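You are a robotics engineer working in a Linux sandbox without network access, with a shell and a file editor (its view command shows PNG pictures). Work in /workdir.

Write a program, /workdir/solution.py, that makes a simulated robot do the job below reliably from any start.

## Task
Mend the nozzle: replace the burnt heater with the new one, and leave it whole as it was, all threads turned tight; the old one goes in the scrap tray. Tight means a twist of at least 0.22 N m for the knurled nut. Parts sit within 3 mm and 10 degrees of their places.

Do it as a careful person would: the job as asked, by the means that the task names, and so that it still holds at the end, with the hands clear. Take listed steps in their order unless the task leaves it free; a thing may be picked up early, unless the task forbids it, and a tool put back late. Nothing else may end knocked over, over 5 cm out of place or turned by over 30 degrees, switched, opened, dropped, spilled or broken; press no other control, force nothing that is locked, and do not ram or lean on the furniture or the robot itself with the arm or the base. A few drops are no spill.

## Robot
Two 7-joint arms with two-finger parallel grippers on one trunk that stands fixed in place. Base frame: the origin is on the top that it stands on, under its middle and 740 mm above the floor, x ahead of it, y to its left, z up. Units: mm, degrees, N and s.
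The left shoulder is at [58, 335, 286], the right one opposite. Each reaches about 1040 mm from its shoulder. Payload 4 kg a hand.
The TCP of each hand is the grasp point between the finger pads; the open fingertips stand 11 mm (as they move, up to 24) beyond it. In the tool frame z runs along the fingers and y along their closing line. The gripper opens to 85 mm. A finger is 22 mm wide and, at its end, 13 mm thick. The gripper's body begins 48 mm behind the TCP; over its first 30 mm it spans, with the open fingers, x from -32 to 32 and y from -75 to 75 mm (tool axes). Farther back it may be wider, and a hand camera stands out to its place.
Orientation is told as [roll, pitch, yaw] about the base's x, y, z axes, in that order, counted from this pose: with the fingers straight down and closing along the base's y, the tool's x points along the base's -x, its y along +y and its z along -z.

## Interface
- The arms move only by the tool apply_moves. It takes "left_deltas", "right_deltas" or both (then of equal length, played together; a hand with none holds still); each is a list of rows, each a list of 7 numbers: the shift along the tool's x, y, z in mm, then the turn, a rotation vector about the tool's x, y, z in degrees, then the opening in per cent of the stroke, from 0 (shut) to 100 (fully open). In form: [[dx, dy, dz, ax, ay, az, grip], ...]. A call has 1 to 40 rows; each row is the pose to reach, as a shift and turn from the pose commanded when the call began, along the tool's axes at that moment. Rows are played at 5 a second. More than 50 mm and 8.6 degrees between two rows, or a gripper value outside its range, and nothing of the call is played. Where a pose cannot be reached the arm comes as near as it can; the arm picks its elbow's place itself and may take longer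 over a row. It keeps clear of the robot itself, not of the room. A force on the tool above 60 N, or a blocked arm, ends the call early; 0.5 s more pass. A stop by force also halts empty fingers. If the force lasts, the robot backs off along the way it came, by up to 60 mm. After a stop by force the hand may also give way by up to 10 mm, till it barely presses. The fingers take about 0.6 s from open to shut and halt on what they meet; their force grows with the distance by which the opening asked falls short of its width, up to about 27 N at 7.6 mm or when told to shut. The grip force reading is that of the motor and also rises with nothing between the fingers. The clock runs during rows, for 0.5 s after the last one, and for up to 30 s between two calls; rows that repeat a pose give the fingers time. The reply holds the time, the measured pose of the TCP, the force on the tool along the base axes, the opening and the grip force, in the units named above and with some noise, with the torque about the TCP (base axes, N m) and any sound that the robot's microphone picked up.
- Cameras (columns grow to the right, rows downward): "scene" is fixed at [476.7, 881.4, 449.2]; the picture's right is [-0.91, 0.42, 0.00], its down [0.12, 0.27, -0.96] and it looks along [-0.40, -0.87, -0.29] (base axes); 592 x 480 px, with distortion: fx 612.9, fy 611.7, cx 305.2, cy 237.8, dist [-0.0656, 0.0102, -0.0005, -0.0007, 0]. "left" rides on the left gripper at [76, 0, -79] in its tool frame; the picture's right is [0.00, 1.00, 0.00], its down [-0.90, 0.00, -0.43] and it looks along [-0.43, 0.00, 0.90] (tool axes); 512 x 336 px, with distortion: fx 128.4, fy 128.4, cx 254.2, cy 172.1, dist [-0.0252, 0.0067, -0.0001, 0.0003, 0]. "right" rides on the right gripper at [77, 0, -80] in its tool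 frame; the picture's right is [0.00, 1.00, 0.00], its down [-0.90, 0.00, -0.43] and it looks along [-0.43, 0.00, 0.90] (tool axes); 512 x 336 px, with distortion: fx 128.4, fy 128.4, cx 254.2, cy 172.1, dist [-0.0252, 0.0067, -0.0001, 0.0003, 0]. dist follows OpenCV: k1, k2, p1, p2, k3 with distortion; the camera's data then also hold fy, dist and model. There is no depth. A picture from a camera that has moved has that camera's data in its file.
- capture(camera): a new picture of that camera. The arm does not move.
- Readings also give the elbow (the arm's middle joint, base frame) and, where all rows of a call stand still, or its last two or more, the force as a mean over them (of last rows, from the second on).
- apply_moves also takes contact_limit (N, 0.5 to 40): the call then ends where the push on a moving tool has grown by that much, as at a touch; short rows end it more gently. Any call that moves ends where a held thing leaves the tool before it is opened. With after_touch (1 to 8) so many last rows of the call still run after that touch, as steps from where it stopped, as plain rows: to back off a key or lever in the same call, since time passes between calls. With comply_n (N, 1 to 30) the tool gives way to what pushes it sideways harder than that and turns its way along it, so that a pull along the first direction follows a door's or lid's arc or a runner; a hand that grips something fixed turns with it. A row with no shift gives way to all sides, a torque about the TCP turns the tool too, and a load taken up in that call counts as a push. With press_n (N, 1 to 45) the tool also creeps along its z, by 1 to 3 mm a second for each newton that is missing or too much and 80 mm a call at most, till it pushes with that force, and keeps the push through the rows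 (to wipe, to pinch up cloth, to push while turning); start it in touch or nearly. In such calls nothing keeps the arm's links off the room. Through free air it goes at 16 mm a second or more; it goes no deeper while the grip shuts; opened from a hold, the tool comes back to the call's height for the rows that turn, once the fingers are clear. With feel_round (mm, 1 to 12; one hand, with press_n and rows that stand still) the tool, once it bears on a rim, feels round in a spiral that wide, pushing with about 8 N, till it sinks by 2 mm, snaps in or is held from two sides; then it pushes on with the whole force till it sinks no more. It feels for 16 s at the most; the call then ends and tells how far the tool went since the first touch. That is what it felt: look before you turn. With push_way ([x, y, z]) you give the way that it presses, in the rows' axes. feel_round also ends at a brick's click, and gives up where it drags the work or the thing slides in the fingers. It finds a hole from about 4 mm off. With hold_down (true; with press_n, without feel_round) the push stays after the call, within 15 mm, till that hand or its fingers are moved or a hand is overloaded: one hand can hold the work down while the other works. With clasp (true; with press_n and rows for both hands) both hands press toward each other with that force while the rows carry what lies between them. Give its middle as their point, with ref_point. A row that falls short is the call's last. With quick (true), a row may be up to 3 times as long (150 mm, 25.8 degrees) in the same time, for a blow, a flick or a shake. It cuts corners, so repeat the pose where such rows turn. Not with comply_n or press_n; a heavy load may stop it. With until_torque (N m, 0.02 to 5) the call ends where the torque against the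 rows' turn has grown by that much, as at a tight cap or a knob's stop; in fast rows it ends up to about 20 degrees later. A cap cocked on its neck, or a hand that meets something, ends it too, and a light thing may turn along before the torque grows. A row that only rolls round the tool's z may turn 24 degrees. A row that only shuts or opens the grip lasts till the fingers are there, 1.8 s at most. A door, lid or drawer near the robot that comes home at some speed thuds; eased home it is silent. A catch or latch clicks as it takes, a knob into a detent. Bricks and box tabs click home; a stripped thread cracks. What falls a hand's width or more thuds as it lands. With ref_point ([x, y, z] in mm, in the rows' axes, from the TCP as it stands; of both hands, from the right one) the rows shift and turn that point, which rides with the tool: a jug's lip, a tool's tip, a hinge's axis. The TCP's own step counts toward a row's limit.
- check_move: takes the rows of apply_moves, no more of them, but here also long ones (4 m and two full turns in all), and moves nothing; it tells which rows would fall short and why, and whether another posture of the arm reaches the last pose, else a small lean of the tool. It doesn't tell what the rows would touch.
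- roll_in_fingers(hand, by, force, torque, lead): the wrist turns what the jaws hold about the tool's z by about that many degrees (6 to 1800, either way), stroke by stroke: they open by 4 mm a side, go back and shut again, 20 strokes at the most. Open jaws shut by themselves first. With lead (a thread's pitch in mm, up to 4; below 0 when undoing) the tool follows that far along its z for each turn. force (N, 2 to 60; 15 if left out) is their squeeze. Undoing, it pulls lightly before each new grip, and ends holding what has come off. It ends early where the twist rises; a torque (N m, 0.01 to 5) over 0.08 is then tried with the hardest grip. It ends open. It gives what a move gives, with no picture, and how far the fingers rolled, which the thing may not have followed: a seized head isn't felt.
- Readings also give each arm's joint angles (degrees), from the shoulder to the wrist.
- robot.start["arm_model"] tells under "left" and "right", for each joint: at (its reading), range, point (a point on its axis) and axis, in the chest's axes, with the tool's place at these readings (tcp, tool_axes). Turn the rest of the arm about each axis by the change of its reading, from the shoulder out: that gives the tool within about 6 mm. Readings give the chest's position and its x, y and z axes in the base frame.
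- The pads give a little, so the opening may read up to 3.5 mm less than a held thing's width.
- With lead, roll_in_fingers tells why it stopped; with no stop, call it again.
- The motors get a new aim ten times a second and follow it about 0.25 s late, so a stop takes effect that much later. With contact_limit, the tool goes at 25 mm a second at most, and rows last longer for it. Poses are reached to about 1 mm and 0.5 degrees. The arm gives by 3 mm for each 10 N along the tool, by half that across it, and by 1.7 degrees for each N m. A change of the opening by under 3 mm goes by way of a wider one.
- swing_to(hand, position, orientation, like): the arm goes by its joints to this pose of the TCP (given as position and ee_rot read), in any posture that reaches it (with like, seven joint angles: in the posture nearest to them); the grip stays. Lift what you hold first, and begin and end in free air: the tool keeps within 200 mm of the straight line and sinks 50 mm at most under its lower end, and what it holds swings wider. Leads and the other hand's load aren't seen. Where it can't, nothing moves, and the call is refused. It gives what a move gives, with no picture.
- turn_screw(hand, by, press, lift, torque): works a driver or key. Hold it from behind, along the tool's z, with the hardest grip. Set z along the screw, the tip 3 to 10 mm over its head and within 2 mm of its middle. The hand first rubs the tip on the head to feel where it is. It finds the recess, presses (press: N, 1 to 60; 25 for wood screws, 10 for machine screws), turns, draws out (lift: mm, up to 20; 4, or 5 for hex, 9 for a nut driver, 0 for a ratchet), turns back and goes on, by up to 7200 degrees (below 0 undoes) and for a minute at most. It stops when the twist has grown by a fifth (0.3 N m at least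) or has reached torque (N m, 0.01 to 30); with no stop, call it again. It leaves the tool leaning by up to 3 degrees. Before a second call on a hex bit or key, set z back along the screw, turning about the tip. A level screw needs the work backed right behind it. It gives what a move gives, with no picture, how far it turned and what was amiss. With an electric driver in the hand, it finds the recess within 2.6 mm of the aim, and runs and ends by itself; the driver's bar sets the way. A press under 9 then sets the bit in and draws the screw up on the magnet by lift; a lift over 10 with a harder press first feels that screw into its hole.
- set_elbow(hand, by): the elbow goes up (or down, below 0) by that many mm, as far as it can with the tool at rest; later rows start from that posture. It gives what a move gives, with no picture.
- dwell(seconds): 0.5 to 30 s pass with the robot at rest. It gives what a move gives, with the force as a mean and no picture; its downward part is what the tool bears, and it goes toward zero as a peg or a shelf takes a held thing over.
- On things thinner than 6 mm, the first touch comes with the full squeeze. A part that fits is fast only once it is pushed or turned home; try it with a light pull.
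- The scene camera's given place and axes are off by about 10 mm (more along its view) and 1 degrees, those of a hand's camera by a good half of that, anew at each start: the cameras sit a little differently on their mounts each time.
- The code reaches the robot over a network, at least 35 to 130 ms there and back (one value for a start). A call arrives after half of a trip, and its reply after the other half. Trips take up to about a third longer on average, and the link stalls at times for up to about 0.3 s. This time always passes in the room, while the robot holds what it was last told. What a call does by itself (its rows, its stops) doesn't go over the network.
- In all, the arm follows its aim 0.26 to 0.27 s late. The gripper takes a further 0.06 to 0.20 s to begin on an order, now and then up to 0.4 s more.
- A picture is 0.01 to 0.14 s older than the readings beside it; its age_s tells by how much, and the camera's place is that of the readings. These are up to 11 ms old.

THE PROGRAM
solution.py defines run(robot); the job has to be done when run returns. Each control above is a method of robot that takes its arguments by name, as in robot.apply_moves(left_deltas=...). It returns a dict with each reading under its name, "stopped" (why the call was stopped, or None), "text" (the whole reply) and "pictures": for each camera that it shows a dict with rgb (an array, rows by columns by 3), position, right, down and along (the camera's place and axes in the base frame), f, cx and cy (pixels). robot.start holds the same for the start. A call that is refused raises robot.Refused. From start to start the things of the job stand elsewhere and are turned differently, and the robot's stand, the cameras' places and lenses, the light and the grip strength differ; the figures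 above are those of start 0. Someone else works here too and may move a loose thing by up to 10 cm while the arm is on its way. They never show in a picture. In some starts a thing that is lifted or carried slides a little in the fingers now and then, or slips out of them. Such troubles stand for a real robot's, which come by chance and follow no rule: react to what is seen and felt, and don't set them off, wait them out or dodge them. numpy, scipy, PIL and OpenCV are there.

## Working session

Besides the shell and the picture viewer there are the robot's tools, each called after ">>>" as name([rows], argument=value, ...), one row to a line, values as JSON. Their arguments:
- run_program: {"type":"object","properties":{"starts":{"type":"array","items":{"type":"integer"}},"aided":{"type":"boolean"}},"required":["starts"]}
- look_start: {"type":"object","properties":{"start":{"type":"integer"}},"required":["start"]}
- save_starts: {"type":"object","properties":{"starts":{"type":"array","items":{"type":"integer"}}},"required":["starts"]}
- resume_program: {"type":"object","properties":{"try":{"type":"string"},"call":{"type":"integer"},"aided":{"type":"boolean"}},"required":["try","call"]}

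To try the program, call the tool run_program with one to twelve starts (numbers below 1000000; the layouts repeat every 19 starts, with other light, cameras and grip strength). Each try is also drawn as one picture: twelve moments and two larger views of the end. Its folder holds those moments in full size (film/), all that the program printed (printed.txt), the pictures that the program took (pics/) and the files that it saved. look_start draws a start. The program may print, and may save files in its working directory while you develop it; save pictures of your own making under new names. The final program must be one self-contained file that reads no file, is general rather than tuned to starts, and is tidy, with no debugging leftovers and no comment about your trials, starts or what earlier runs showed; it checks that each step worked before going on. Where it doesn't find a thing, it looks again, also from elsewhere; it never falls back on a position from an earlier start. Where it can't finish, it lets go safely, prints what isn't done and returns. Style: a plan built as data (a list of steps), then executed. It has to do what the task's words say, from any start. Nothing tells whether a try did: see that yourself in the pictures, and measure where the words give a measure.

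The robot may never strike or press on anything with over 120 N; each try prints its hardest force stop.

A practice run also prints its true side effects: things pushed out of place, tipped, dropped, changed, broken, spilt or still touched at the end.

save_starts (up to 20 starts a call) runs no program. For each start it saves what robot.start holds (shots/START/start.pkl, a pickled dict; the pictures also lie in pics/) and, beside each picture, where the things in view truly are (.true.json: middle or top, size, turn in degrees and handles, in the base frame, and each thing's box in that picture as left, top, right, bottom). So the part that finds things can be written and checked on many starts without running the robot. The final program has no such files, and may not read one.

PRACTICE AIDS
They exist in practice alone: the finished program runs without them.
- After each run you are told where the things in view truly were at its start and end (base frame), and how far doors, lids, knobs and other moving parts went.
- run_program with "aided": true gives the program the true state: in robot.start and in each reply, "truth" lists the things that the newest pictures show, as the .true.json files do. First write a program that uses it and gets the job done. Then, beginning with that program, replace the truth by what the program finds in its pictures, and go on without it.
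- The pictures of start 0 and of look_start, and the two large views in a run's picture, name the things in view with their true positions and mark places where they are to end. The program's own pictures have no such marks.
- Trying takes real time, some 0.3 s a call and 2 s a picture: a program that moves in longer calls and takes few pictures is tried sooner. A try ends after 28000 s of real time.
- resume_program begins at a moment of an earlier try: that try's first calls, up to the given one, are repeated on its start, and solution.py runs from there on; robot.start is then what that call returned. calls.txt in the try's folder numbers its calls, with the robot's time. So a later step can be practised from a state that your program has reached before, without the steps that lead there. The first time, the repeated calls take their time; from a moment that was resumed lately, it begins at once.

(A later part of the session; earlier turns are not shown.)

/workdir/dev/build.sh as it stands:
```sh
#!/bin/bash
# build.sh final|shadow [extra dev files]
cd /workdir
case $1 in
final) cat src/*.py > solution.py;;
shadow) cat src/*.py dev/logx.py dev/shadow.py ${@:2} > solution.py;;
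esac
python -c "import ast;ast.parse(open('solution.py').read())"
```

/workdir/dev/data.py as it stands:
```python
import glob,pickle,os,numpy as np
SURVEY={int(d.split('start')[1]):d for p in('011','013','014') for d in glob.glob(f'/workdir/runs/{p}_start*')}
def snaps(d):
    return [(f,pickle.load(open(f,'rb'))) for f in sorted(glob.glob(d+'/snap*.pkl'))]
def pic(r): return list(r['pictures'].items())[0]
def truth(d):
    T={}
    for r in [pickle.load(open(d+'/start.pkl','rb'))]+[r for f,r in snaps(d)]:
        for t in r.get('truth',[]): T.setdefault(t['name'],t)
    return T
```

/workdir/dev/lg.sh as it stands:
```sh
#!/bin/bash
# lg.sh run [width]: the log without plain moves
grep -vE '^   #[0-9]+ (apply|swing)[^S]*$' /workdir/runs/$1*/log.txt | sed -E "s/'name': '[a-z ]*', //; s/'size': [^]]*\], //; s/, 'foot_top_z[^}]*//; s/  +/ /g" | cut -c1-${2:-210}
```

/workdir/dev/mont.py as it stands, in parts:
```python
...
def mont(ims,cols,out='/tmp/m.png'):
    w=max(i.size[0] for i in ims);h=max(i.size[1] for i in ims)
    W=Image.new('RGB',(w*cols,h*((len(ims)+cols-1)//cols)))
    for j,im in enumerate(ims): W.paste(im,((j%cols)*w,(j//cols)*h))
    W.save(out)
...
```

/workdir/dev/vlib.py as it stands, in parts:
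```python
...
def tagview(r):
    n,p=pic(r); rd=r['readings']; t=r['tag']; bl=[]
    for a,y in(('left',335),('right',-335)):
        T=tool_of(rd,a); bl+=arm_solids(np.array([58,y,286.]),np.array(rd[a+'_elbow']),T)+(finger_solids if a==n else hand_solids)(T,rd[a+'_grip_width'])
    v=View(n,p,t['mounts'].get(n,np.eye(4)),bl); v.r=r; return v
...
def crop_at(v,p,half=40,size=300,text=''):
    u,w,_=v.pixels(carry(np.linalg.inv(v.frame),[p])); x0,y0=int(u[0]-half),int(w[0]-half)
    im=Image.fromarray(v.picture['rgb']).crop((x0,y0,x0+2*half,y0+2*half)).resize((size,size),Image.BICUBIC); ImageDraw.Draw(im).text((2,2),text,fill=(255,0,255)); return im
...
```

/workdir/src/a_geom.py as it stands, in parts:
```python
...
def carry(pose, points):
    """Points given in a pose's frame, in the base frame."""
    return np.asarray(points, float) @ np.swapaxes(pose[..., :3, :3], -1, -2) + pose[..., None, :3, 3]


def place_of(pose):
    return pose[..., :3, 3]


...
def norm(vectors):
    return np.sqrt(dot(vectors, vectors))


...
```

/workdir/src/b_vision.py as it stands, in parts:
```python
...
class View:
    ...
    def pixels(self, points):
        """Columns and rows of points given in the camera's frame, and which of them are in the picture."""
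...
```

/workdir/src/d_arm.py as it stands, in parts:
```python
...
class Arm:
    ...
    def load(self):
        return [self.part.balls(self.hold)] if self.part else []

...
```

```bash
cd /workdir && bash dev/lg.sh 027_start30 | grep -v "^stroke" | grep -v snap | sed -n '/Step 8/,/Step 15/p'
```

```text
== Step 8: unscrew the nut and set it aside.
 #35 set_e l t101/125 p[120.5 -100.2 188.7] r[0.0 -0.1 10.0] F[0.1 0.2 -0.4] T-0.04 w59.0 q[69 25 -18 99 9 58 79] 
 #53 apply l t173/225 p[119.1 -100.1 150.2] r[0.0 0.1 -169.8] F[-0.2 -0.6 -0.4] T0.05 w35.8 q[111 32 43 104 -26 55 -68] STOP 3: touch 
move_from_hand left bench score 128 put [ 191.4 -208.2 24.7 150. -0. ] 0.3s
check_hold nut at [ 189.4 -209.4 67.2] err [-0.6 0.6 -0.3] yaw 4.3 tilt 0.2/0 change [ 0. -0. 0. -0. 0. -0.] [0.39, 0.4] 1.3s
 #62 apply l t194/252 p[193.2 -207.6 24.8] r[0.3 0.2 149.7] F[0.3 -0.4 0.5] T0.01 w35.8 q[91 53 28 84 -29 50 -24] STOP 21: touch 
lower nut above 0.1 6.5s
confirm True nut at [ 194.7 -208.4 0. ] err [ 0.7 -0.4 -0.5] yaw 5.0 tilt 0.0/0 moved [ 3.1 -0. 0. ] [0.52] 0.1s
== Step 9: set the clamp ring aside.
next_move left bench score 20 put [ 11.9 -147.5 22.4 40. -0. ] 0.2s
== Trouble: the left arm did not get there: the arm fell short.
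next_move left bench score 19 put [ 11.9 -147.5 22.4 40. -0. ] 0.3s
check_hold ring at [ 11.3 -147.2 71.2] err [ 0.3 -0.2 -0.3] yaw -0.4 tilt 0.2/0 change [ 0. 0. 0. 0. 0. -0.] [0.61, 0.62] 1.8s
 #78 apply l t221/283 p[11.3 -147.3 23.4] r[0.1 -0.1 39.9] F[0.6 -0.6 -0.4] T0.02 w51.3 q[97 44 2 99 -3 36 47] STOP 20: touch 
lower ring above 0.2 5.0s
confirm True ring at [ 11. -147.8 0. ] err [ 0. -0.8 -0.5] yaw -0.3 tilt 0.0/0 moved [-0.9 -0.3 0. ] [0.58] 0.1s
== Step 10: set the heat guard aside.
next_move left bench score 25 put [ 132.7 19.9 59. -160. -0. ] 0.2s
check_hold guard at [130.2 22.9 68.2] err [ 0.2 -0.1 -1.8] yaw -0.3 tilt 0.4/0 change [-1. -0.4 -1.6 -0.2 0.5 0. ] [0.33, 0.41] 1.8s
 #91 apply l t251/317 p[136.2 18.0 59.6] r[0.1 -0.6 -160.0] F[0.1 0.2 -0.2] T-0.01 w51.1 q[100 30 32 130 -36 29 -58] STOP 20: touch 
lower guard above -1.7 6.1s
confirm True guard at [136.3 17.7 0. ] err [ 0.3 -0.3 0. ] yaw -0.3 tilt 0.0/0 moved [ 3.7 -2.2 0. ] [0.45] 0.1s
== Step 11: put the burnt heater in the scrap tray.
next_move left tray score 12 put [103.9 175.5 61.5 120. -30. ] 0.4s
== Trouble: the left arm did not get there: the arm fell short.
move_from_hand left tray score 123 put [101.6 170.7 62.4 96.7 -30. ] 0.2s
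check_hold burnt heater at [ 97.5 181.8 74.3] err [0.1 0.6 0.3] yaw 1.4 tilt 0.2/0 change [ 0. -0. -0. -0. -0. -0.] [0.56, 0.56] 1.3s
confirm True scrap tray at [100. 182. 0.] err [0. 2. 0.] yaw 0.2 tilt 0.0/0 moved [-0.3 0.3 0. ] [0.53] 0.1s
 #106 apply l t280/349 p[101.0 171.2 62.4] r[0.1 -30.0 96.6] F[0.9 -0.3 0.6] T0.03 w40.6 q[90 35 15 131 -7 45 14] STOP 19: touch 
lower burnt heater above 0.0 4.4s
confirm True burnt heater at [ 99.8 181.7 4. ] err [ 0.4 -0.4 0. ] yaw 1.5 tilt 0.0/0 moved [-0.5 0. 0. ] [0.54] 0.1s
confirm True scrap tray at [100.3 182. 0. ] err [0.3 2. 0. ] yaw 0.0 tilt 0.0/0 moved [0.2 0.1 0. ] [0.62] 0.1s
== Step 12: fit the new heater.
next_move left post score 3 put [ 120.1 -100. 109. 71.5 0. ] 0.1s
 #109 check (row 26: the arm would meet the other arm; short by 14.0 mm and 0.0 de
 #110 check (row 25: the arm would meet the other arm; short by 8.0 mm and 0.0 deg
 #111 check (row 20: the arm would meet the other arm; short by 6.0 mm and 1.0 deg
 #112 check (row 18: the arm would meet the robot's body; short by 8.0 mm and 2.0 
 #113 check (row 26: the arm would meet the robot's body; short by 21.0 mm and 0.0
 #114 check (row 24: the arm would meet the robot's body; short by 7.0 mm and 2.0 
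== Trouble: the left arm did not get there: there is no clear way.
next_move left bench score 5 put [ 192.8 -299.9 59. -110. -15. ] 0.8s
confirm True new heater at [ 96.4 -225.8 0. ] err [-0.3 0.2 0. ] yaw 2.2 tilt 0.0/0 moved [0. 0.3 0. ] [0.58] 0.2s
check_hold new heater at [ 192.7 -303.9 71.3] err [-0.1 0.6 0.3] yaw 1.8 tilt 0.3/0 change [-0. -0. 0. -0. 0. 0.] [0.73, 0.73] 1.3s
 #127 apply l t317/400 p[193.7 -303.1 60.5] r[0.2 -15.1 -110.5] F[1.1 0.1 0.0] T-0.03 w39.5 q[91 54 33 76 -48 51 -112] STOP 21: touch 
lower new heater above 0.2 5.8s
confirm True new heater at [ 193.4 -305.8 0. ] err [0.4 0.8 0. ] yaw 3.2 tilt 0.0/0 moved [ 2.2 -1.4 0. ] [0.6] 0.1s
next_move left post score 24 put [ 120.1 -100. 109. 61.5 0. ] 0.0s
confirm True new heater at [ 193.6 -306.6 0. ] err [ 0.6 -0. 0. ] yaw 3.2 tilt 0.0/0 moved [ 0.2 -0.8 0. ] [0.53] 0.2s
check_hold new heater at [ 121.5 -100.9 162.6] err [ 0.1 -0.3 -0.4] yaw 2.6 tilt 0.1/0 change [ 0. 0. 0. -0. -0. 0.] [0.53, 0.55] 1.0s
 #141 apply l t340/428 p[120.5 -102.7 165.1] r[0.2 0.0 61.5] F[-1.2 0.1 -0.6] T0.00 w40.9 q[83 26 2 101 -1 53 38] STOP 14: touch 
lower new heater above 55.9 4.2s
 #144 apply l t345/434 p[119.1 -102.4 117.6] r[0.2 0.1 61.6] F[-0.2 0.2 -0.2] T0.08 w40.9 q[83 30 1 104 -1 45 38] STOP 13: touch 
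lower new heater above 8.4 3.9s
 #147 apply l t349/440 p[119.1 -102.8 109.2] r[0.2 0.0 64.4] F[-1.7 1.8 0.3] T-0.02 w40.9 q[83 31 2 105 -1 44 35] STOP 8: touch 
lower new heater above 0.0 2.9s
 #149 apply l t351/443 p[119.6 -102.8 111.6] r[0.3 -0.2 66.5] F[-0.1 0.7 -1.9] T0.03 w40.9 q[83 31 2 104 -2 45 33] STOP 5: the torque grew by the amount asked 
 #151 apply l t354/446 p[119.4 -102.5 111.1] r[0.0 0.4 63.0] F[-1.7 -0.9 -1.9] T0.04 w40.9 q[82 31 1 105 -1 44 36] STOP 5: the torque grew by the amount asked 
 #153 apply l t356/449 p[119.4 -102.7 109.0] r[0.0 0.0 64.9] F[-1.4 -0.1 0.9] T0.01 w40.9 q[83 31 2 105 -1 44 34] STOP 5: touch 
lower new heater above -0.2 2.1s
feel_fork ok 9.5s
== Step 13: refit the heat guard.
next_move left post score 25 put [ 120.1 -100. 109. -160. -0. ] 0.1s
confirm True guard at [136. 17.8 0. ] err [-0. -0.2 0. ] yaw -0.3 tilt 0.0/0 moved [-0.3 0.1 0. ] [0.44] 0.1s
== Trouble: the fingers missed the guard.
locate guard lost bench glimpse=None [0.27, 0.27, 0.23] 1.3s
locate guard lost bench glimpse=None [0.27, 0.17, 0.27] 2.4s
locate guard at [85.3 45.7 -0. ] err [ 0.3 0.7 -0. ] yaw -3.3 tilt 0.0/0 bench glimpse=[85.3 45.7 29.4] [0.26, 0.27, 0.33] 3.7s
next_move left bench score -4 put [136.9 20.7 59.1 10. 15. ] 1.4s
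confirm True guard at [84.5 41.4 -0. ] err [-0.5 -3.6 -0. ] yaw -3.3 tilt 0.0/0 moved [-0.8 -4.2 0. ] [0.34] 0.1s
check_hold guard at [133.6 20.5 71.5] err [-1.4 -0.5 -0.5] yaw -3.9 tilt 0.3/0 change [-0. -0. 0. 0. -0. -0.] [0.37, 0.38] 1.3s
 #180 apply l t408/511 p[141.4 20.9 59.2] r[-0.1 15.3 10.3] F[-0.8 0.2 0.6] T0.00 w51.8 q[47 32 -18 126 -11 28 116] STOP 20: touch 
lower guard above -0.3 4.4s
confirm True guard at [136.5 20.2 0. ] err [-0.5 0.2 0. ] yaw -3.3 tilt 0.0/0 moved [3.8 0.2 0. ] [0.37] 0.1s
next_move left post score 25 put [ 120.1 -100. 109. -160. -0. ] 0.1s
confirm True guard at [137. 20. 0.] err [-0. 0. 0.] yaw -3.3 tilt 0.0/0 moved [ 0.5 -0.2 0. ] [0.44] 0.1s
check_hold guard at [118.9 -97.6 164. ] err [-0.1 0.4 0. ] yaw -4.5 tilt 0.1/0 change [-0. -0. 0. 0. -0. -0.] [0.44, 0.45] 1.2s
 #194 apply l t434/542 p[122.4 -101.9 158.4] r[-0.2 -0.1 -159.7] F[-0.9 -0.4 -0.6] T0.01 w50.3 q[106 29 36 102 -20 55 -82] STOP 15: touch 
lower guard above 50.1 5.3s
 #197 apply l t439/551 p[119.5 -102.1 108.4] r[-0.1 0.0 -159.7] F[-0.9 -0.5 0.0] T0.06 w50.3 q[104 34 32 106 -24 47 -80] STOP 16: touch 
lower guard above 0.1 6.1s
== Step 14: refit the clamp ring.
next_move left post score 24 put [ 120.1 -100. 132.4 40. -0. ] 0.0s
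confirm True ring at [ 10.9 -147.6 0. ] err [-0.1 -0.6 -0.5] yaw -0.3 tilt 0.0/0 moved [-0.1 0.1 0. ] [0.57] 0.1s
check_hold ring at [ 124.2 -102. 165.2] err [ 0.2 -0. -0.3] yaw 1.0 tilt 0.2/0 change [0. 0. 0. 0. 0. 0.] [0.65, 0.66] 1.2s
 #210 apply l t465/579 p[118.9 -99.8 133.1] r[-0.2 0.1 39.9] F[3.7 -0.8 1.7] T-0.01 w50.9 q[79 29 -4 104 3 47 55] STOP 16: touch 
lower ring above 0.0 6.4s
== Step 15: screw the nut on tight.
```

```bash
cd /workdir && bash dev/build.sh final && cp solution.py dev/fallback_v1.py
```

```text
(no output)
```

>>> run_program(starts=[101,102,104,105])

```text
start 101: the program ran to its end; ended at 538 s after 202 calls; force stops 0; side effects: none; picture: runs/028_start101/film.png
truly, at the start (base frame, mm): heater middle [192.0, 312.0, 25.0], turned -40.0 degrees; heat guard middle [130.0, 150.0, 80.0], turned 90.0 degrees; clamp ring middle [130.0, 150.0, 115.0], turned 90.0 degrees; knurled nut middle [130.0, 150.0, 126.0], turned 90.0 degrees; burnt heater middle [142.0, 150.0, 75.0], turned 90.0 degrees; scrap tray top [150.0, -130.0, 4.0], turned 87.0 degrees; scrap tray middle [150.0, -130.0, 15.0], turned 87.0 degrees
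truly, at the end (base frame, mm): heater middle [142.0, 151.0, 75.0], turned 91.0 degrees; heat guard middle [130.0, 151.0, 80.0], turned 86.0 degrees; clamp ring middle [130.0, 149.0, 114.0], turned 90.0 degrees; knurled nut middle [130.0, 150.0, 126.0], turned 121.0 degrees; burnt heater middle [161.0, -130.0, 29.0], turned 90.0 degrees; scrap tray top [150.0, -130.0, 4.0], turned 87.0 degrees
Step 1: look round the bench.
Step 2: find the nozzle.
Step 3: look at it from above.
Step 4: find the leaflet.
Step 5: measure the nozzle.
Step 6: find the scrap tray.
Step 7: find the new heater.
Step 8: unscrew the nut and set it aside.
Step 9: set the clamp ring aside.
Step 10: set the heat guard aside.
Step 11: put the burnt heater in the scrap tray.
Step 12: fit the new heater.
Step 13: refit the heat guard.
Trouble: the fingers missed the guard.
Step 14: refit the clamp ring.
Step 15: screw the nut on tight.
Step 16: take the hands away.
The nozzle is mended.

start 102: the program ran to its end; ended at 469 s after 191 calls; force stops 0; side effects: none; picture: runs/028_start102/film.png
truly, at the start (base frame, mm): heater middle [219.0, 216.0, 25.0], turned -99.0 degrees; heat guard middle [130.0, 100.0, 80.0], turned 90.0 degrees; clamp ring middle [130.0, 100.0, 115.0], turned 90.0 degrees; knurled nut middle [130.0, 100.0, 126.0], turned 90.0 degrees; burnt heater middle [142.0, 100.0, 75.0], turned 90.0 degrees; scrap tray top [150.0, -180.0, 4.0], turned 87.0 degrees; scrap tray middle [150.0, -180.0, 15.0], turned 87.0 degrees
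truly, at the end (base frame, mm): heater middle [142.0, 101.0, 75.0], turned 90.0 degrees; heat guard middle [131.0, 100.0, 80.0], turned 90.0 degrees; clamp ring middle [130.0, 100.0, 114.0], turned 90.0 degrees; knurled nut middle [130.0, 100.0, 126.0], turned 124.0 degrees; burnt heater middle [161.0, -181.0, 29.0], turned 89.0 degrees; scrap tray top [150.0, -180.0, 4.0], turned 87.0 degrees
Step 1: look round the bench.
Step 2: find the nozzle.
Step 3: look at it from above.
Step 4: find the leaflet.
Step 5: measure the nozzle.
Step 6: find the scrap tray.
Step 7: find the new heater.
Step 8: unscrew the nut and set it aside.
Step 9: set the clamp ring aside.
Step 10: set the heat guard aside.
Step 11: put the burnt heater in the scrap tray.
Step 12: fit the new heater.
Step 13: refit the heat guard.
Step 14: refit the clamp ring.
Step 15: screw the nut on tight.
Step 16: take the hands away.
The nozzle is mended.

start 104: the program ran to its end; ended at 617 s after 243 calls; force stops 0; side effects: none; picture: runs/028_start104/film.png
truly, at the start (base frame, mm): heater middle [72.0, 104.0, 25.0], turned 134.0 degrees; heat guard middle [170.0, 250.0, 80.0], turned -90.0 degrees; clamp ring middle [170.0, 250.0, 115.0], turned -90.0 degrees; knurled nut middle [170.0, 250.0, 126.0], turned -90.0 degrees; burnt heater middle [158.0, 250.0, 75.0], turned -90.0 degrees; scrap tray top [150.0, 530.0, 4.0], turned -93.0 degrees; resin remover can middle [595.0, 630.0, 91.0], turned -78.0 degrees; leaflet middle [410.0, 283.0, 133.0], turned -89.0 degrees; small spares carton middle [580.0, 770.0, 28.0], turned -97.0 degrees
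truly, at the end (base frame, mm): heater middle [158.0, 250.0, 75.0], turned -90.0 degrees; heat guard middle [169.0, 251.0, 80.0], turned -90.0 degrees; clamp ring middle [170.0, 250.0, 114.0], turned -90.0 degrees; knurled nut middle [170.0, 250.0, 126.0], turned 20.0 degrees; scrap tray top [150.0, 530.0, 4.0], turned -93.0 degrees
Step 1: look round the bench.
Step 2: find the nozzle.
Step 3: look at it from above.
Step 4: find the leaflet.
Step 5: measure the nozzle.
Step 6: find the scrap tray.
Step 7: find the new heater.
Step 8: unscrew the nut and set it aside.
Step 9: set the clamp ring aside.
Step 10: set the heat guard aside.
Step 11: put the burnt heater in the scrap tray.
Step 12: fit the new heater.
Step 13: refit the heat guard.
Step 14: refit the clamp ring.
Step 15: screw the nut on tight.
Step 16: take the hands away.
The nozzle is mended.

start 105: the program ran to its end; ended at 535 s after 239 calls; force stops 0; side effects: none; picture: runs/028_start105/film.png
truly, at the start (base frame, mm): heater middle [178.0, 289.0, 25.0], turned -127.0 degrees; heat guard middle [80.0, 100.0, 80.0], turned 90.0 degrees; clamp ring middle [80.0, 100.0, 115.0], turned 90.0 degrees; knurled nut middle [80.0, 100.0, 126.0], turned 90.0 degrees; burnt heater middle [92.0, 100.0, 75.0], turned 90.0 degrees; scrap tray top [100.0, -180.0, 4.0], turned 87.0 degrees
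truly, at the end (base frame, mm): heater middle [92.0, 101.0, 75.0], turned 90.0 degrees; heat guard middle [80.0, 102.0, 80.0], turned 94.0 degrees; clamp ring middle [81.0, 101.0, 114.0], turned 85.0 degrees; knurled nut middle [80.0, 100.0, 126.0], turned 92.0 degrees; burnt heater middle [111.0, -179.0, 29.0], turned 91.0 degrees; scrap tray top [100.0, -180.0, 4.0], turned 87.0 degrees
Step 1: look round the bench.
Step 2: find the nozzle.
Step 3: look at it from above.
Step 4: find the leaflet.
Step 5: measure the nozzle.
Step 6: find the scrap tray.
Step 7: find the new heater.
Step 8: unscrew the nut and set it aside.
Step 9: set the clamp ring aside.
Step 10: set the heat guard aside.
Step 11: put the burnt heater in the scrap tray.
Step 12: fit the new heater.
Step 13: refit the heat guard.
Step 14: refit the clamp ring.
Step 15: screw the nut on tight.
Step 16: take the hands away.
The nozzle is mended.
```

View /workdir/runs/028_start104/film.png

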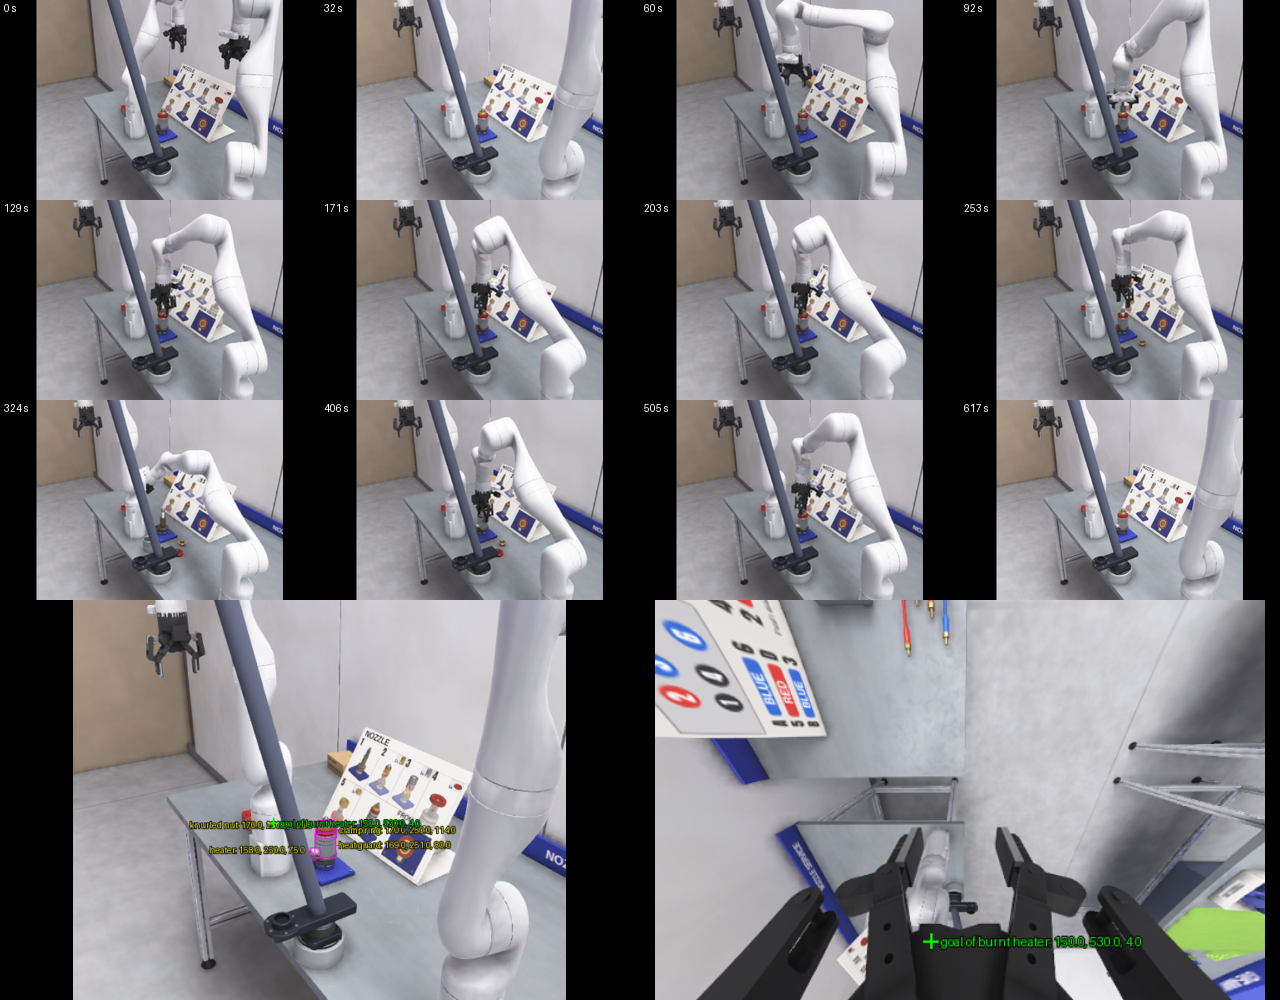

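```bash
cd /workdir; ls runs/028_start104 runs/028_start104/pics runs/028_start104/film; tail -5 runs/028_start104/calls.txt | cut -c1-300
```

```text
runs/028_start104:
calls.txt
film
film.png
pics
printed.txt
solution.py

runs/028_start104/film:
00_0s.png
01_32s.png
02_60s.png
03_92s.png
04_129s.png
05_171s.png
06_203s.png
07_253s.png
08_324s.png
09_406s.png
10_505s.png
11_617s.png

runs/028_start104/pics:
000_left.json
000_left.png
000_right.json
000_right.png
000_scene.json
000_scene.png
004_left.json
004_left.png
006_left.json
006_left.png
011_right.json
011_right.png
013_right.json
013_right.png
016_right.json
016_right.png
017_scene.json
017_scene.png
023_right.json
023_right.png
028_right.json
028_right.png
033_right.json
033_right.png
036_right.json
036_right.png
041_right.json
041_right.png
045_right.json
045_right.png
111_right.json
111_right.png
115_right.json
115_right.png
125_right.json
125_right.png
130_right.json
130_right.png
140_right.json
140_right.png
144_right.json
144_right.png
156_right.json
156_right.png
160_right.json
160_right.png
163_right.json
163_right.png
171_right.json
171_right.png
186_right.json
186_right.png
193_right.json
193_right.png
200_right.json
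200_right.png
207_right.json
207_right.png
214_right.json
214_right.png
221_right.json
221_right.png
239 602.5 s apply_moves
240 602.6 s check_move
241 611.2 s apply_moves
242 612.3 s apply_moves
243 616.9 s swing_to
```

```bash
cd /workdir && cat dev/mont.py && python -c "
from PIL import Image
a=[Image.open(f'runs/028_start104/pics/{n}_right.png') for n in (156,160,163)]
w=Image.new('RGB',(512*3,336))
for i,x in enumerate(a): w.paste(x,(512*i,0))
w.save('/tmp/a.png')"
```

```text
import sys,glob,pickle,numpy as np
from PIL import Image,ImageDraw
def load(f):
    r=pickle.load(open(f,'rb')); return list(r['pictures'].values())[0]
def mont(ims,cols,out='/tmp/m.png'):
    w=max(i.size[0] for i in ims);h=max(i.size[1] for i in ims)
    W=Image.new('RGB',(w*cols,h*((len(ims)+cols-1)//cols)))
    for j,im in enumerate(ims): W.paste(im,((j%cols)*w,(j//cols)*h))
    W.save(out)
if __name__=='__main__':
    # mont.py out cols scale x0,y0,x1,y1 files...
    out,cols,sc,box=sys.argv[1],int(sys.argv[2]),float(sys.argv[3]),sys.argv[4]
    ims=[]
    for f in sys.argv[5:]:
        im=Image.fromarray(load(f)['rgb']) if f.endswith('pkl') else Image.open(f).convert('RGB')
        if box!='-': im=im.crop(tuple(map(int,box.split(','))))
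        im=im.resize((int(im.size[0]*sc),int(im.size[1]*sc)),Image.BICUBIC)
        ImageDraw.Draw(im).text((3,3),'/'.join(f.split('/')[-2:]),fill=(255,0,255)); ims.append(im)
    mont(ims,cols,out)
```

View /tmp/a.png

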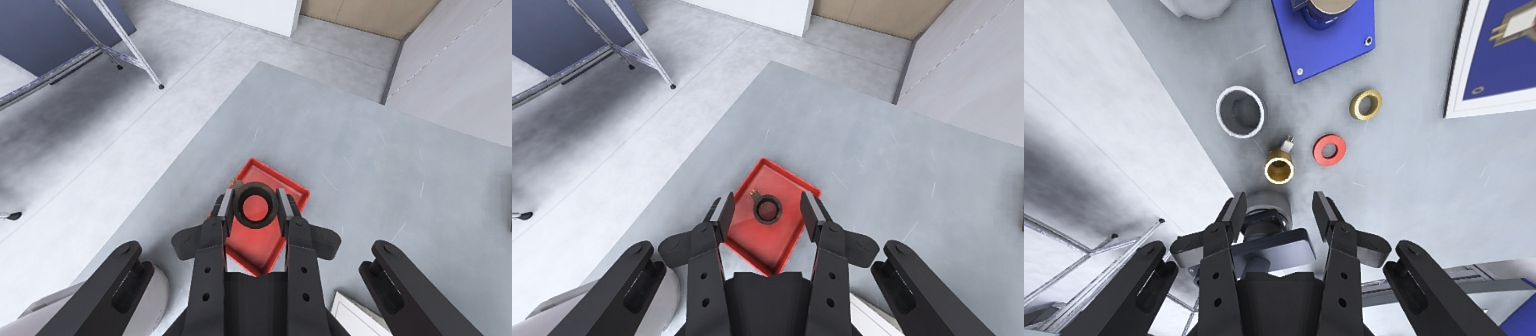

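```bash
cd /workdir && bash dev/lg.sh 027_start33 | grep -v "^stroke" | sed -n '1,/Step 8/p'; cat dev/vlib.py; for r in 023 024 026 027; do grep -H with_plug runs/${r}_*/log.txt | cut -c1-170; done
```

```text
== Step 1: look round the bench.
 #3 snap000_right
 #5 snap001_right
 #8 snap002_left
 #10 snap003_left
 #12 snap004_left
 #13 snap005_scene
== Step 2: find the nozzle.
locate nozzle at [ 168.9 -247.4 0. ] err [-1.1 2.6 0. ] yaw 179.5 tilt 0.0/0 post glimpse=None [0.53, 0.18, 0.18] 5.8s
== Step 3: look at it from above.
 #17 snap006_left
 #20 set_e l t63/71 p[103.1 -193.6 321.3] r[0.0 -15.0 -40.0] F[1.1 0.7 0.2] T-0.02 w64.9 q[78 24 -22 76 23 74 117] 
 #21 snap007_left
== Step 4: find the leaflet.
locate leaflet at [ 284.8 -391.4 0. ] err [-1.8 0.6 0. ] yaw -1.1 tilt 0.0/0 bench glimpse=None [0.34, 0.15, 0.16] 3.1s
== Step 5: measure the nozzle.
choose_worker left [160. 240.] 0.0s
 #24 snap008_left
 #27 snap009_left
 #31 snap010_left
 #34 snap011_left
calibrate left mount [-0.6 0.7 -4.1 0.2 0.1 -0.2] [0.65] 8.6s
measure_nozzle nozzle at [ 170.5 -250. 0. ] err [0.5 0. 0. ] yaw -0.0 tilt 0.0/0 9.2s
choose_worker left [160. 240.] 0.0s
== Step 6: find the scrap tray.
locate scrap tray at [150.3 29.6 0. ] err [ 0.3 -0.4 0. ] yaw -1.2 tilt 0.0/0 bench glimpse=None [0.56, 0.11, 0.05] 4.6s
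== Step 7: find the new heater.
with_plug True new heater at [ 139.9 -536.5 0. ] err [0.6 0.8 0. ] yaw -81.3 tilt 0.0/0 0.7s
locate new heater at [ 139.9 -536.5 0. ] err [0.6 0.8 0. ] yaw -81.3 tilt 0.0/0 bench glimpse=[ 139.9 -536.5 24.4] [0.6, 0.11, 0.23] 6.8s
== Step 8: unscrew the nut and set it aside.
import sys,time; sys.path.insert(0,'/workdir/dev')
from data import *
from mont import mont
from PIL import Image,ImageDraw
import os
for n in('a_geom','b_vision','c_things','d_arm','e_plan','f_eyes','g_job'):
    if os.path.exists(f'/workdir/src/{n}.py'): exec(compile(open(f'/workdir/src/{n}.py').read(),n,'exec'))
np.set_printoptions(suppress=True,precision=2,linewidth=200)
def tool_of(rd,n):
    P=at(*rd[n+'_position']); P[:3,:3]=Rotation.from_euler('xyz',rd[n+'_ee_rot'],degrees=True).as_matrix(); return P@FINGERS_DOWN
def fingers(tool,w):
    tip=fingertip(w); out=[block(tool,(-32,-70,-80),(32,70,-48))]
    for s in(0,180): out+=[block(tool@spin('z',s),(-13,w/2-1,tip-45),(13,w/2+15,tip+2)),block(tool@spin('z',s),(-21,w/2+3,-60),(21,w/2+35,tip-36))]
    return out
def mkview(r,mount=np.eye(4)):
    n,p=pic(r); rd=r['readings']; bl=[]
    if n!='scene': bl=fingers(tool_of(rd,n),rd[n+'_grip_width'])
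    v=View(n,p,mount,bl); v.r=r; return v
def draw(M,pose,view,solids=[],half=45,sc=4,text=''):
    model=M.prisms; frame=view.frame; solids=solids+placed(M.hiding,pose)+MAST
    T=np.linalg.inv(frame)@pose; u,v,_=view.pixels(carry(T@model[-1].pose,[(0,0,model[-1].height/2)])); 
    u2,v2,_=view.pixels(carry(T@model[0].pose,[(0,0,model[0].height/2)])); x0,y0=int((u[0]+u2[0])/2-half),int((v[0]+v2[0])/2-half)
    im=Image.fromarray(view.picture['rgb']).crop((x0,y0,x0+2*half,y0+2*half)).resize((2*half*sc,)*2,Image.BICUBIC); d=ImageDraw.Draw(im)
    for pr in model:
        Tc=T@pr.pose; e=place_of(np.linalg.inv(Tc))[None]; P,o,k=edges(pr,e); ok=k[0]>0
        if solids: ok&=in_sight(place_of(frame),carry(pose@pr.pose,P[0]),solids+view.blockers)
        u,v,_=view.pixels(carry(Tc,P[0]))
        for a,b,kk in zip(u[ok],v[ok],k[0][ok]):
            a,b=(a+.5-x0)*sc,(b+.5-y0)*sc; d.ellipse([a-1.2,b-1.2,a+1.2,b+1.2],fill=(0,255,0) if kk==1 else (0,255,255))
    d.text((2,2),text,fill=(255,0,255)); return im
def true_post(T):
    n=T['knurled nut']; return at(*n['centre'][:2],0,n['yaw']-90)
def tagview(r):
    n,p=pic(r); rd=r['readings']; t=r['tag']; bl=[]
    for a,y in(('left',335),('right',-335)):
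        T=tool_of(rd,a); bl+=arm_solids(np.array([58,y,286.]),np.array(rd[a+'_elbow']),T)+(finger_solids if a==n else hand_solids)(T,rd[a+'_grip_width'])
    v=View(n,p,t['mounts'].get(n,np.eye(4)),bl); v.r=r; return v
TN={'nut':'knurled nut','ring':'clamp ring','guard':'heat guard','burnt heater':'burnt heater','new heater':'heater','scrap tray':'scrap tray','leaflet':'leaflet','nozzle':'knurled nut'}
def tpose(t,th): return at(*t['centre'],t['yaw']-90)@at(-11.5*(th.key=='plug'),0,-th.height/2)
def crop_at(v,p,half=40,size=300,text=''):
    u,w,_=v.pixels(carry(np.linalg.inv(v.frame),[p])); x0,y0=int(u[0]-half),int(w[0]-half)
    im=Image.fromarray(v.picture['rgb']).crop((x0,y0,x0+2*half,y0+2*half)).resize((size,size),Image.BICUBIC); ImageDraw.Draw(im).text((2,2),text,fill=(255,0,255)); return im
def job_at(d,r):
    class R: start=pickle.load(open(d+'/start.pkl','rb'))
    if 'arm_model' not in R.start: R.start=dict(pickle.load(open('/workdir/runs/019_start1/start.pkl','rb')),**R.start)
    J=Job(R)
    for n,v in r['tag']['things'].items(): p=J.bench.things[n]; p.place,p.pose=v[:2]; p.lost=p.pose is None or v[2] is True; p.tumbled=len(v)>3 and v[3]
    return J
runs/023_start0/log.txt:with_plug new heater at [187.8 262.3   0. ] err [ 0.6 -0.3  0. ] yaw 1.5 tilt 0.0/0 0.6s
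runs/023_start0/log.txt:with_plug new heater at [188.6 262.8   0. ] err [1.4 0.2 0. ] yaw 1.4 tilt 0.0/0 0.1s
runs/023_start0/log.txt:with_plug new heater at [188.1 262.5   0. ] err [ 0.9 -0.1  0. ] yaw 1.4 tilt 0.0/0 0.1s
runs/023_start0/log.txt:with_plug new heater at [188.7 263.1   0. ] err [1.5 0.4 0. ] yaw 2.3 tilt 0.0/0 0.3s
runs/023_start0/log.txt:with_plug new heater at [188.7 262.8   0. ] err [1.4 0.2 0. ] yaw 1.9 tilt 0.0/0 0.5s
runs/023_start0/log.txt:with_plug new heater at [188.2 264.2   0. ] err [0.9 1.6 0. ] yaw -3.0 tilt 0.0/0 0.1s
runs/023_start0/log.txt:with_plug new heater at [ 81.  100.  162.7] err [ 0.4 -0.2  0.7] yaw 2.1 tilt 0.2/0 0.2s
runs/023_start0/log.txt:with_plug new heater at [ 83.  101.2 108.7] err [ 0.5 -0.2 -0.3] yaw 1.9 tilt 0.1/1 0.1s
runs/023_start0/log.txt:with_plug new heater at [80.6 99.6 60. ] err [ 0.1 -0.8 -0. ] yaw -1.9 tilt 0.1/1 0.1s
runs/023_start0/log.txt:with_plug new heater at [80.3 99.9 50. ] err [-0.2 -0.5 -0. ] yaw 3.8 tilt 0.0/0 0.2s
runs/023_start2/log.txt:with_plug new heater at [  68.6 -495.4    0. ] err [2.2 1.  0. ] yaw 0.3 tilt 0.0/0 0.9s
runs/023_start2/log.txt:with_plug new heater at [ -11.5 -175.2   73.8] err [0.1 0.  3.8] yaw 3.6 tilt 0.1/0 0.2s
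runs/023_start2/log.txt:with_plug new heater at [ -11.2 -180.4   -0. ] err [-0.2 -3.3 -0. ] yaw 2.7 tilt 0.0/0 0.2s
runs/023_start2/log.txt:with_plug new heater at [ -10.  -178.1   -0. ] err [ 0.9 -1.  -0. ] yaw -1.1 tilt 0.0/0 0.2s
runs/023_start2/log.txt:with_plug none 0.1s
runs/023_start2/log.txt:with_plug new heater at [ 170.4 -249.5   50. ] err [-0.1  0.3 -0. ] yaw 0.8 tilt 0.0/0 0.2s
runs/024_start27/log.txt:with_plug new heater at [114.3  18.5   0. ] err [-0.   0.4  0. ] yaw -3.2 tilt 0.0/0 1.1s
runs/024_start27/log.txt:with_plug new heater at [114.6  18.1   0. ] err [0.4 0.1 0. ] yaw -0.5 tilt 0.0/0 0.2s
runs/024_start27/log.txt:with_plug none 0.1s
runs/024_start27/log.txt:with_plug new heater at [170.  250.  101.5] err [0.5 0.8 0.5] yaw -68.0 tilt 0.2/0 0.3s
runs/024_start27/log.txt:with_plug none 0.1s
runs/024_start27/log.txt:with_plug none 0.2s
runs/024_start27/log.txt:with_plug none 0.1s
runs/024_start27/log.txt:with_plug new heater at [170.5 249.6  89.2] err [ 0.  -0.2  0.2] yaw -64.1 tilt 0.2/2 0.2s
runs/024_start27/log.txt:with_plug none 0.2s
runs/024_start27/log.txt:with_plug new heater at [169.9 250.   98.9] err [ 0.4  0.2 48.9] yaw -121.6 tilt 0.0/0 0.2s
runs/024_start27/log.txt:with_plug new heater at [169.9 250.   50. ] err [0.4 0.2 0. ] yaw -0.5 tilt 0.0/0 0.4s
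runs/024_start27/log.txt:with_plug new heater at [169.9 250.   50. ] err [0.4 0.2 0. ] yaw 3.7 tilt 0.0/0 0.3s
runs/024_start27/log.txt:with_plug new heater at [169.9 250.   50. ] err [0.4 0.2 0. ] yaw 3.7 tilt 0.0/0 0.5s
runs/024_start27/log.txt:with_plug new heater at [169.9 250.   50. ] err [ 0.4  0.2 -0. ] yaw 1.6 tilt 0.0/0 0.2s
runs/024_start31/log.txt:with_plug new heater at [197.3 116.9  -0. ] err [ 0.5 -0.8 -0. ] yaw 0.8 tilt 0.0/0 0.6s
runs/024_start31/log.txt:with_plug new heater at [197.1 116.8  -0. ] err [ 0.3 -1.  -0. ] yaw -1.2 tilt 0.0/0 0.2s
runs/024_start31/log.txt:with_plug new heater at [ 80.  147.1 164.4] err [-0.5 -0.5 -0.6] yaw -3.7 tilt 0.5/0 0.2s
runs/024_start31/log.txt:with_plug new heater at [ 79.9 149.4  61.3] err [-0.6  0.2 -0.7] yaw -0.5 tilt 0.3/0 0.2s
runs/024_start31/log.txt:with_plug new heater at [ 80.4 149.3  50. ] err [-0.1 -0.5 -0. ] yaw 0.4 tilt 0.0/0 0.2s
runs/024_start33/log.txt:with_plug none 0.6s
runs/024_start33/log.txt:with_plug new heater at [ 139.4 -537.2    0. ] err [0.1 0.1 0. ] yaw -0.2 tilt 0.0/0 1.0s
runs/024_start33/log.txt:with_plug new heater at [ 139.4 -537.8    0. ] err [ 0.1 -0.4  0. ] yaw 0.5 tilt 0.0/0 0.3s
runs/024_start33/log.txt:with_plug new heater at [  77.1 -495.5    0. ] err [0.  0.1 0. ] yaw 0.8 tilt 0.0/0 0.3s
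runs/024_start33/log.txt:with_plug new heater at [  77.1 -494.5    0. ] err [0.  1.2 0. ] yaw -0.5 tilt 0.0/0 0.6s
runs/024_start33/log.txt:with_plug new heater at [ 260.3 -106.2   67.7] err [ 0.4 -0.8 -0.3] yaw -0.2 tilt 0.3/1 0.2s
runs/024_start33/log.txt:with_plug new heater at [ 253.7 -107.     0. ] err [ 0.9 -0.5  0. ] yaw 0.1 tilt 0.0/0 0.2s
runs/024_start33/log.txt:with_plug new heater at [ 253.7 -106.8    0. ] err [ 0.8 -0.4  0. ] yaw -1.2 tilt 0.0/0 0.2s
runs/024_start33/log.txt:with_plug new heater at [ 169.6 -250.1  164.3] err [0.1 0.9 0.3] yaw -171.3 tilt 0.1/0 0.4s
runs/024_start33/log.txt:with_plug none 0.1s
runs/024_start35/log.txt:with_plug new heater at [173.2 178.7   0. ] err [-1.2  1.3  0. ] yaw -0.4 tilt 0.0/0 0.8s
runs/024_start35/log.txt:with_plug new heater at [173.3 178.3   0. ] err [-1.1  0.9  0. ] yaw 5.3 tilt 0.0/0 0.3s
runs/024_start35/log.txt:with_plug new heater at [ 28.2  99.4 163.1] err [-1.3 -0.8  0.1] yaw 16.0 tilt 0.3/0 0.2s
runs/024_start35/log.txt:with_plug new heater at [29.  99.2 55.3] err [-1.  -1.1 -6.7] yaw -2.1 tilt 0.3/1 0.2s
runs/024_start35/log.txt:with_plug new heater at [ 29.2 100.7  50. ] err [-1.3  1.1  0. ] yaw -0.2 tilt 0.0/0 0.2s
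runs/026_start1/log.txt:with_plug True new heater at [ 200.3 -350.4    0. ] err [-0.4  1.7  0. ] yaw -4.3 tilt 0.0/0 1.0s
runs/026_start1/log.txt:with_plug False burnt heater FALLEN mid=[-426.8  247.6   20.5] axis=[-0.62, -0.78, -0.0] truth={'name': 'burnt heater', 'centre': [159.0, -150.0, 
runs/026_start1/log.txt:with_plug False burnt heater FALLEN mid=[-426.8  247.6   20.5] axis=[-0.62, -0.78, -0.0] truth={'name': 'burnt heater', 'centre': [159.0, -150.0, 
runs/026_start1/log.txt:with_plug False burnt heater FALLEN mid=[-426.8  247.6   20.5] axis=[-0.62, -0.78, -0.0] truth={'name': 'burnt heater', 'centre': [159.0, -150.0, 
runs/026_start1/log.txt:with_plug False burnt heater FALLEN mid=[ 170.  -149.4   75.6] axis=[-0.0, 0.0, -1.0] truth={'name': 'burnt heater', 'centre': [159.0, -150.0, 75.
runs/026_start1/log.txt:with_plug False burnt heater FALLEN mid=[ 170.  -149.4   75.6] axis=[-0.0, 0.0, -1.0] truth={'name': 'burnt heater', 'centre': [159.0, -150.0, 75.
runs/026_start1/log.txt:with_plug False burnt heater FALLEN mid=[ 170.  -149.4   75.6] axis=[-0.0, 0.0, -1.0] truth={'name': 'burnt heater', 'centre': [159.0, -150.0, 75.
runs/026_start1/log.txt:with_plug True burnt heater at [ 170.  -149.4   50. ] err [-0.5  0.6  0. ] yaw 0.6 tilt 0.0/0 1.1s
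runs/026_start27/log.txt:with_plug True new heater at [114.8  17.7   0. ] err [ 0.5 -0.4  0. ] yaw -2.1 tilt 0.0/0 0.6s
runs/026_start33/log.txt:with_plug False new heater at [ 139.9 -537.3   -0. ] err [ 0.6  0.1 -0. ] yaw -85.6 tilt 0.0/0 0.6s
runs/026_start33/log.txt:with_plug True new heater at [ 139.7 -537.4    0. ] err [ 0.4 -0.1  0. ] yaw 0.6 tilt 0.0/0 0.6s
runs/026_start37/log.txt:with_plug True new heater at [352.6  38.1   0. ] err [-1.   0.6  0. ] yaw -1.4 tilt 0.0/0 0.6s
runs/027_start21/log.txt:with_plug True new heater at [  65.9 -496.3    0. ] err [0.5 0.1 0. ] yaw -0.1 tilt 0.0/0 0.6s
runs/027_start30/log.txt:with_plug True new heater at [  96.4 -226.2    0. ] err [-0.3 -0.1  0. ] yaw 2.2 tilt 0.0/0 1.5s
runs/027_start33/log.txt:with_plug True new heater at [ 139.9 -536.5    0. ] err [0.6 0.8 0. ] yaw -81.3 tilt 0.0/0 0.7s
runs/027_start33/log.txt:with_plug True new heater at [ 251.4 -108.     0. ] err [1.  0.5 0. ] yaw 0.9 tilt 0.0/0 0.3s
runs/027_start33/log.txt:with_plug True new heater at [ 251.3 -107.8    0. ] err [0.9 0.7 0. ] yaw -1.1 tilt 0.0/0 0.6s
runs/027_start33/log.txt:with_plug True new heater at [ 251.1 -108.     0. ] err [0.7 0.5 0. ] yaw -0.3 tilt 0.0/0 0.8s
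runs/027_start46/log.txt:with_plug True new heater at [113.8  19.1   0. ] err [-0.4  1.1  0. ] yaw -1.5 tilt 0.0/0 1.0s
```

```bash
cd /workdir && export OMP_NUM_THREADS=1 && cat dev/data.py | head -40; cat > /tmp/v.py <<'E'
from vlib import *
d='/workdir/runs/027_start33'
ims=[]
fs=sorted(glob.glob(d+'/snap*.pkl'))
for f in fs[:12]:
    r=pickle.load(open(f,'rb')); v=tagview(r)
    p=np.array([139.3,-537.3,20])
    u,w,ok=v.pixels(carry(np.linalg.inv(v.frame),[p]))
    dist=norm(place_of(v.frame)-p)
    if ok[0]: ims.append(crop_at(v,p,int(max(14,70*v.picture['f']/dist)),300,f'{f[-17:]} {dist:.0f}'))
mont(ims,4,'/tmp/a.png')
E
cd dev && python /tmp/v.py 2>&1 | tail -3 || true; PYTHONPATH=/workdir/dev python /tmp/v.py
```

```text
import glob,pickle,os,numpy as np
SURVEY={int(d.split('start')[1]):d for p in('011','013','014') for d in glob.glob(f'/workdir/runs/{p}_start*')}
def snaps(d):
    return [(f,pickle.load(open(f,'rb'))) for f in sorted(glob.glob(d+'/snap*.pkl'))]
def pic(r): return list(r['pictures'].items())[0]
def truth(d):
    T={}
    for r in [pickle.load(open(d+'/start.pkl','rb'))]+[r for f,r in snaps(d)]:
        for t in r.get('truth',[]): T.setdefault(t['name'],t)
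    return T
  File "/tmp/v.py", line 1, in <module>
    from vlib import *
ModuleNotFoundError: No module named 'vlib'Traceback (most recent call last):
  File "/tmp/v.py", line 1, in <module>
    from vlib import *
  File "/workdir/dev/vlib.py", line 7, in <module>
    if os.path.exists(f'/workdir/src/{n}.py'): exec(compile(open(f'/workdir/src/{n}.py').read(),n,'exec'))
                                               ~~~~^^^^^^^^^^^^^^^^^^^^^^^^^^^^^^^^^^^^^^^^^^^^^^^^^^^^^^^
  File "a_geom", line 8, in <module>
    np.set_printoptions(suppress=True,precision=2,linewidth=200)
    ^^^^^^^^^^
ModuleNotFoundError: No module named 'cv2'
```

View /tmp/a.png

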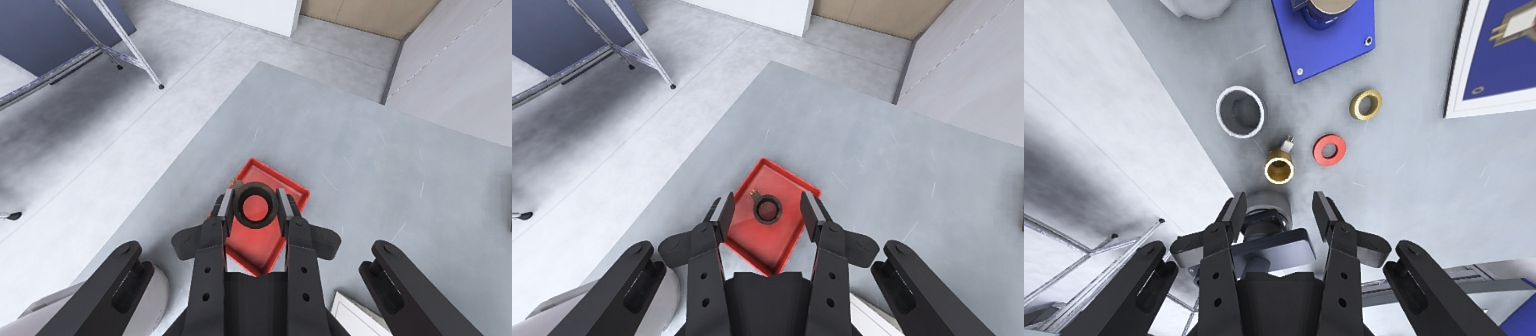

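```bash
cd /workdir && export OMP_NUM_THREADS=1 && echo $PYTHONPATH; cp /tmp/v.py dev/t.py && python dev/t.py
```

```text
(no output)
```

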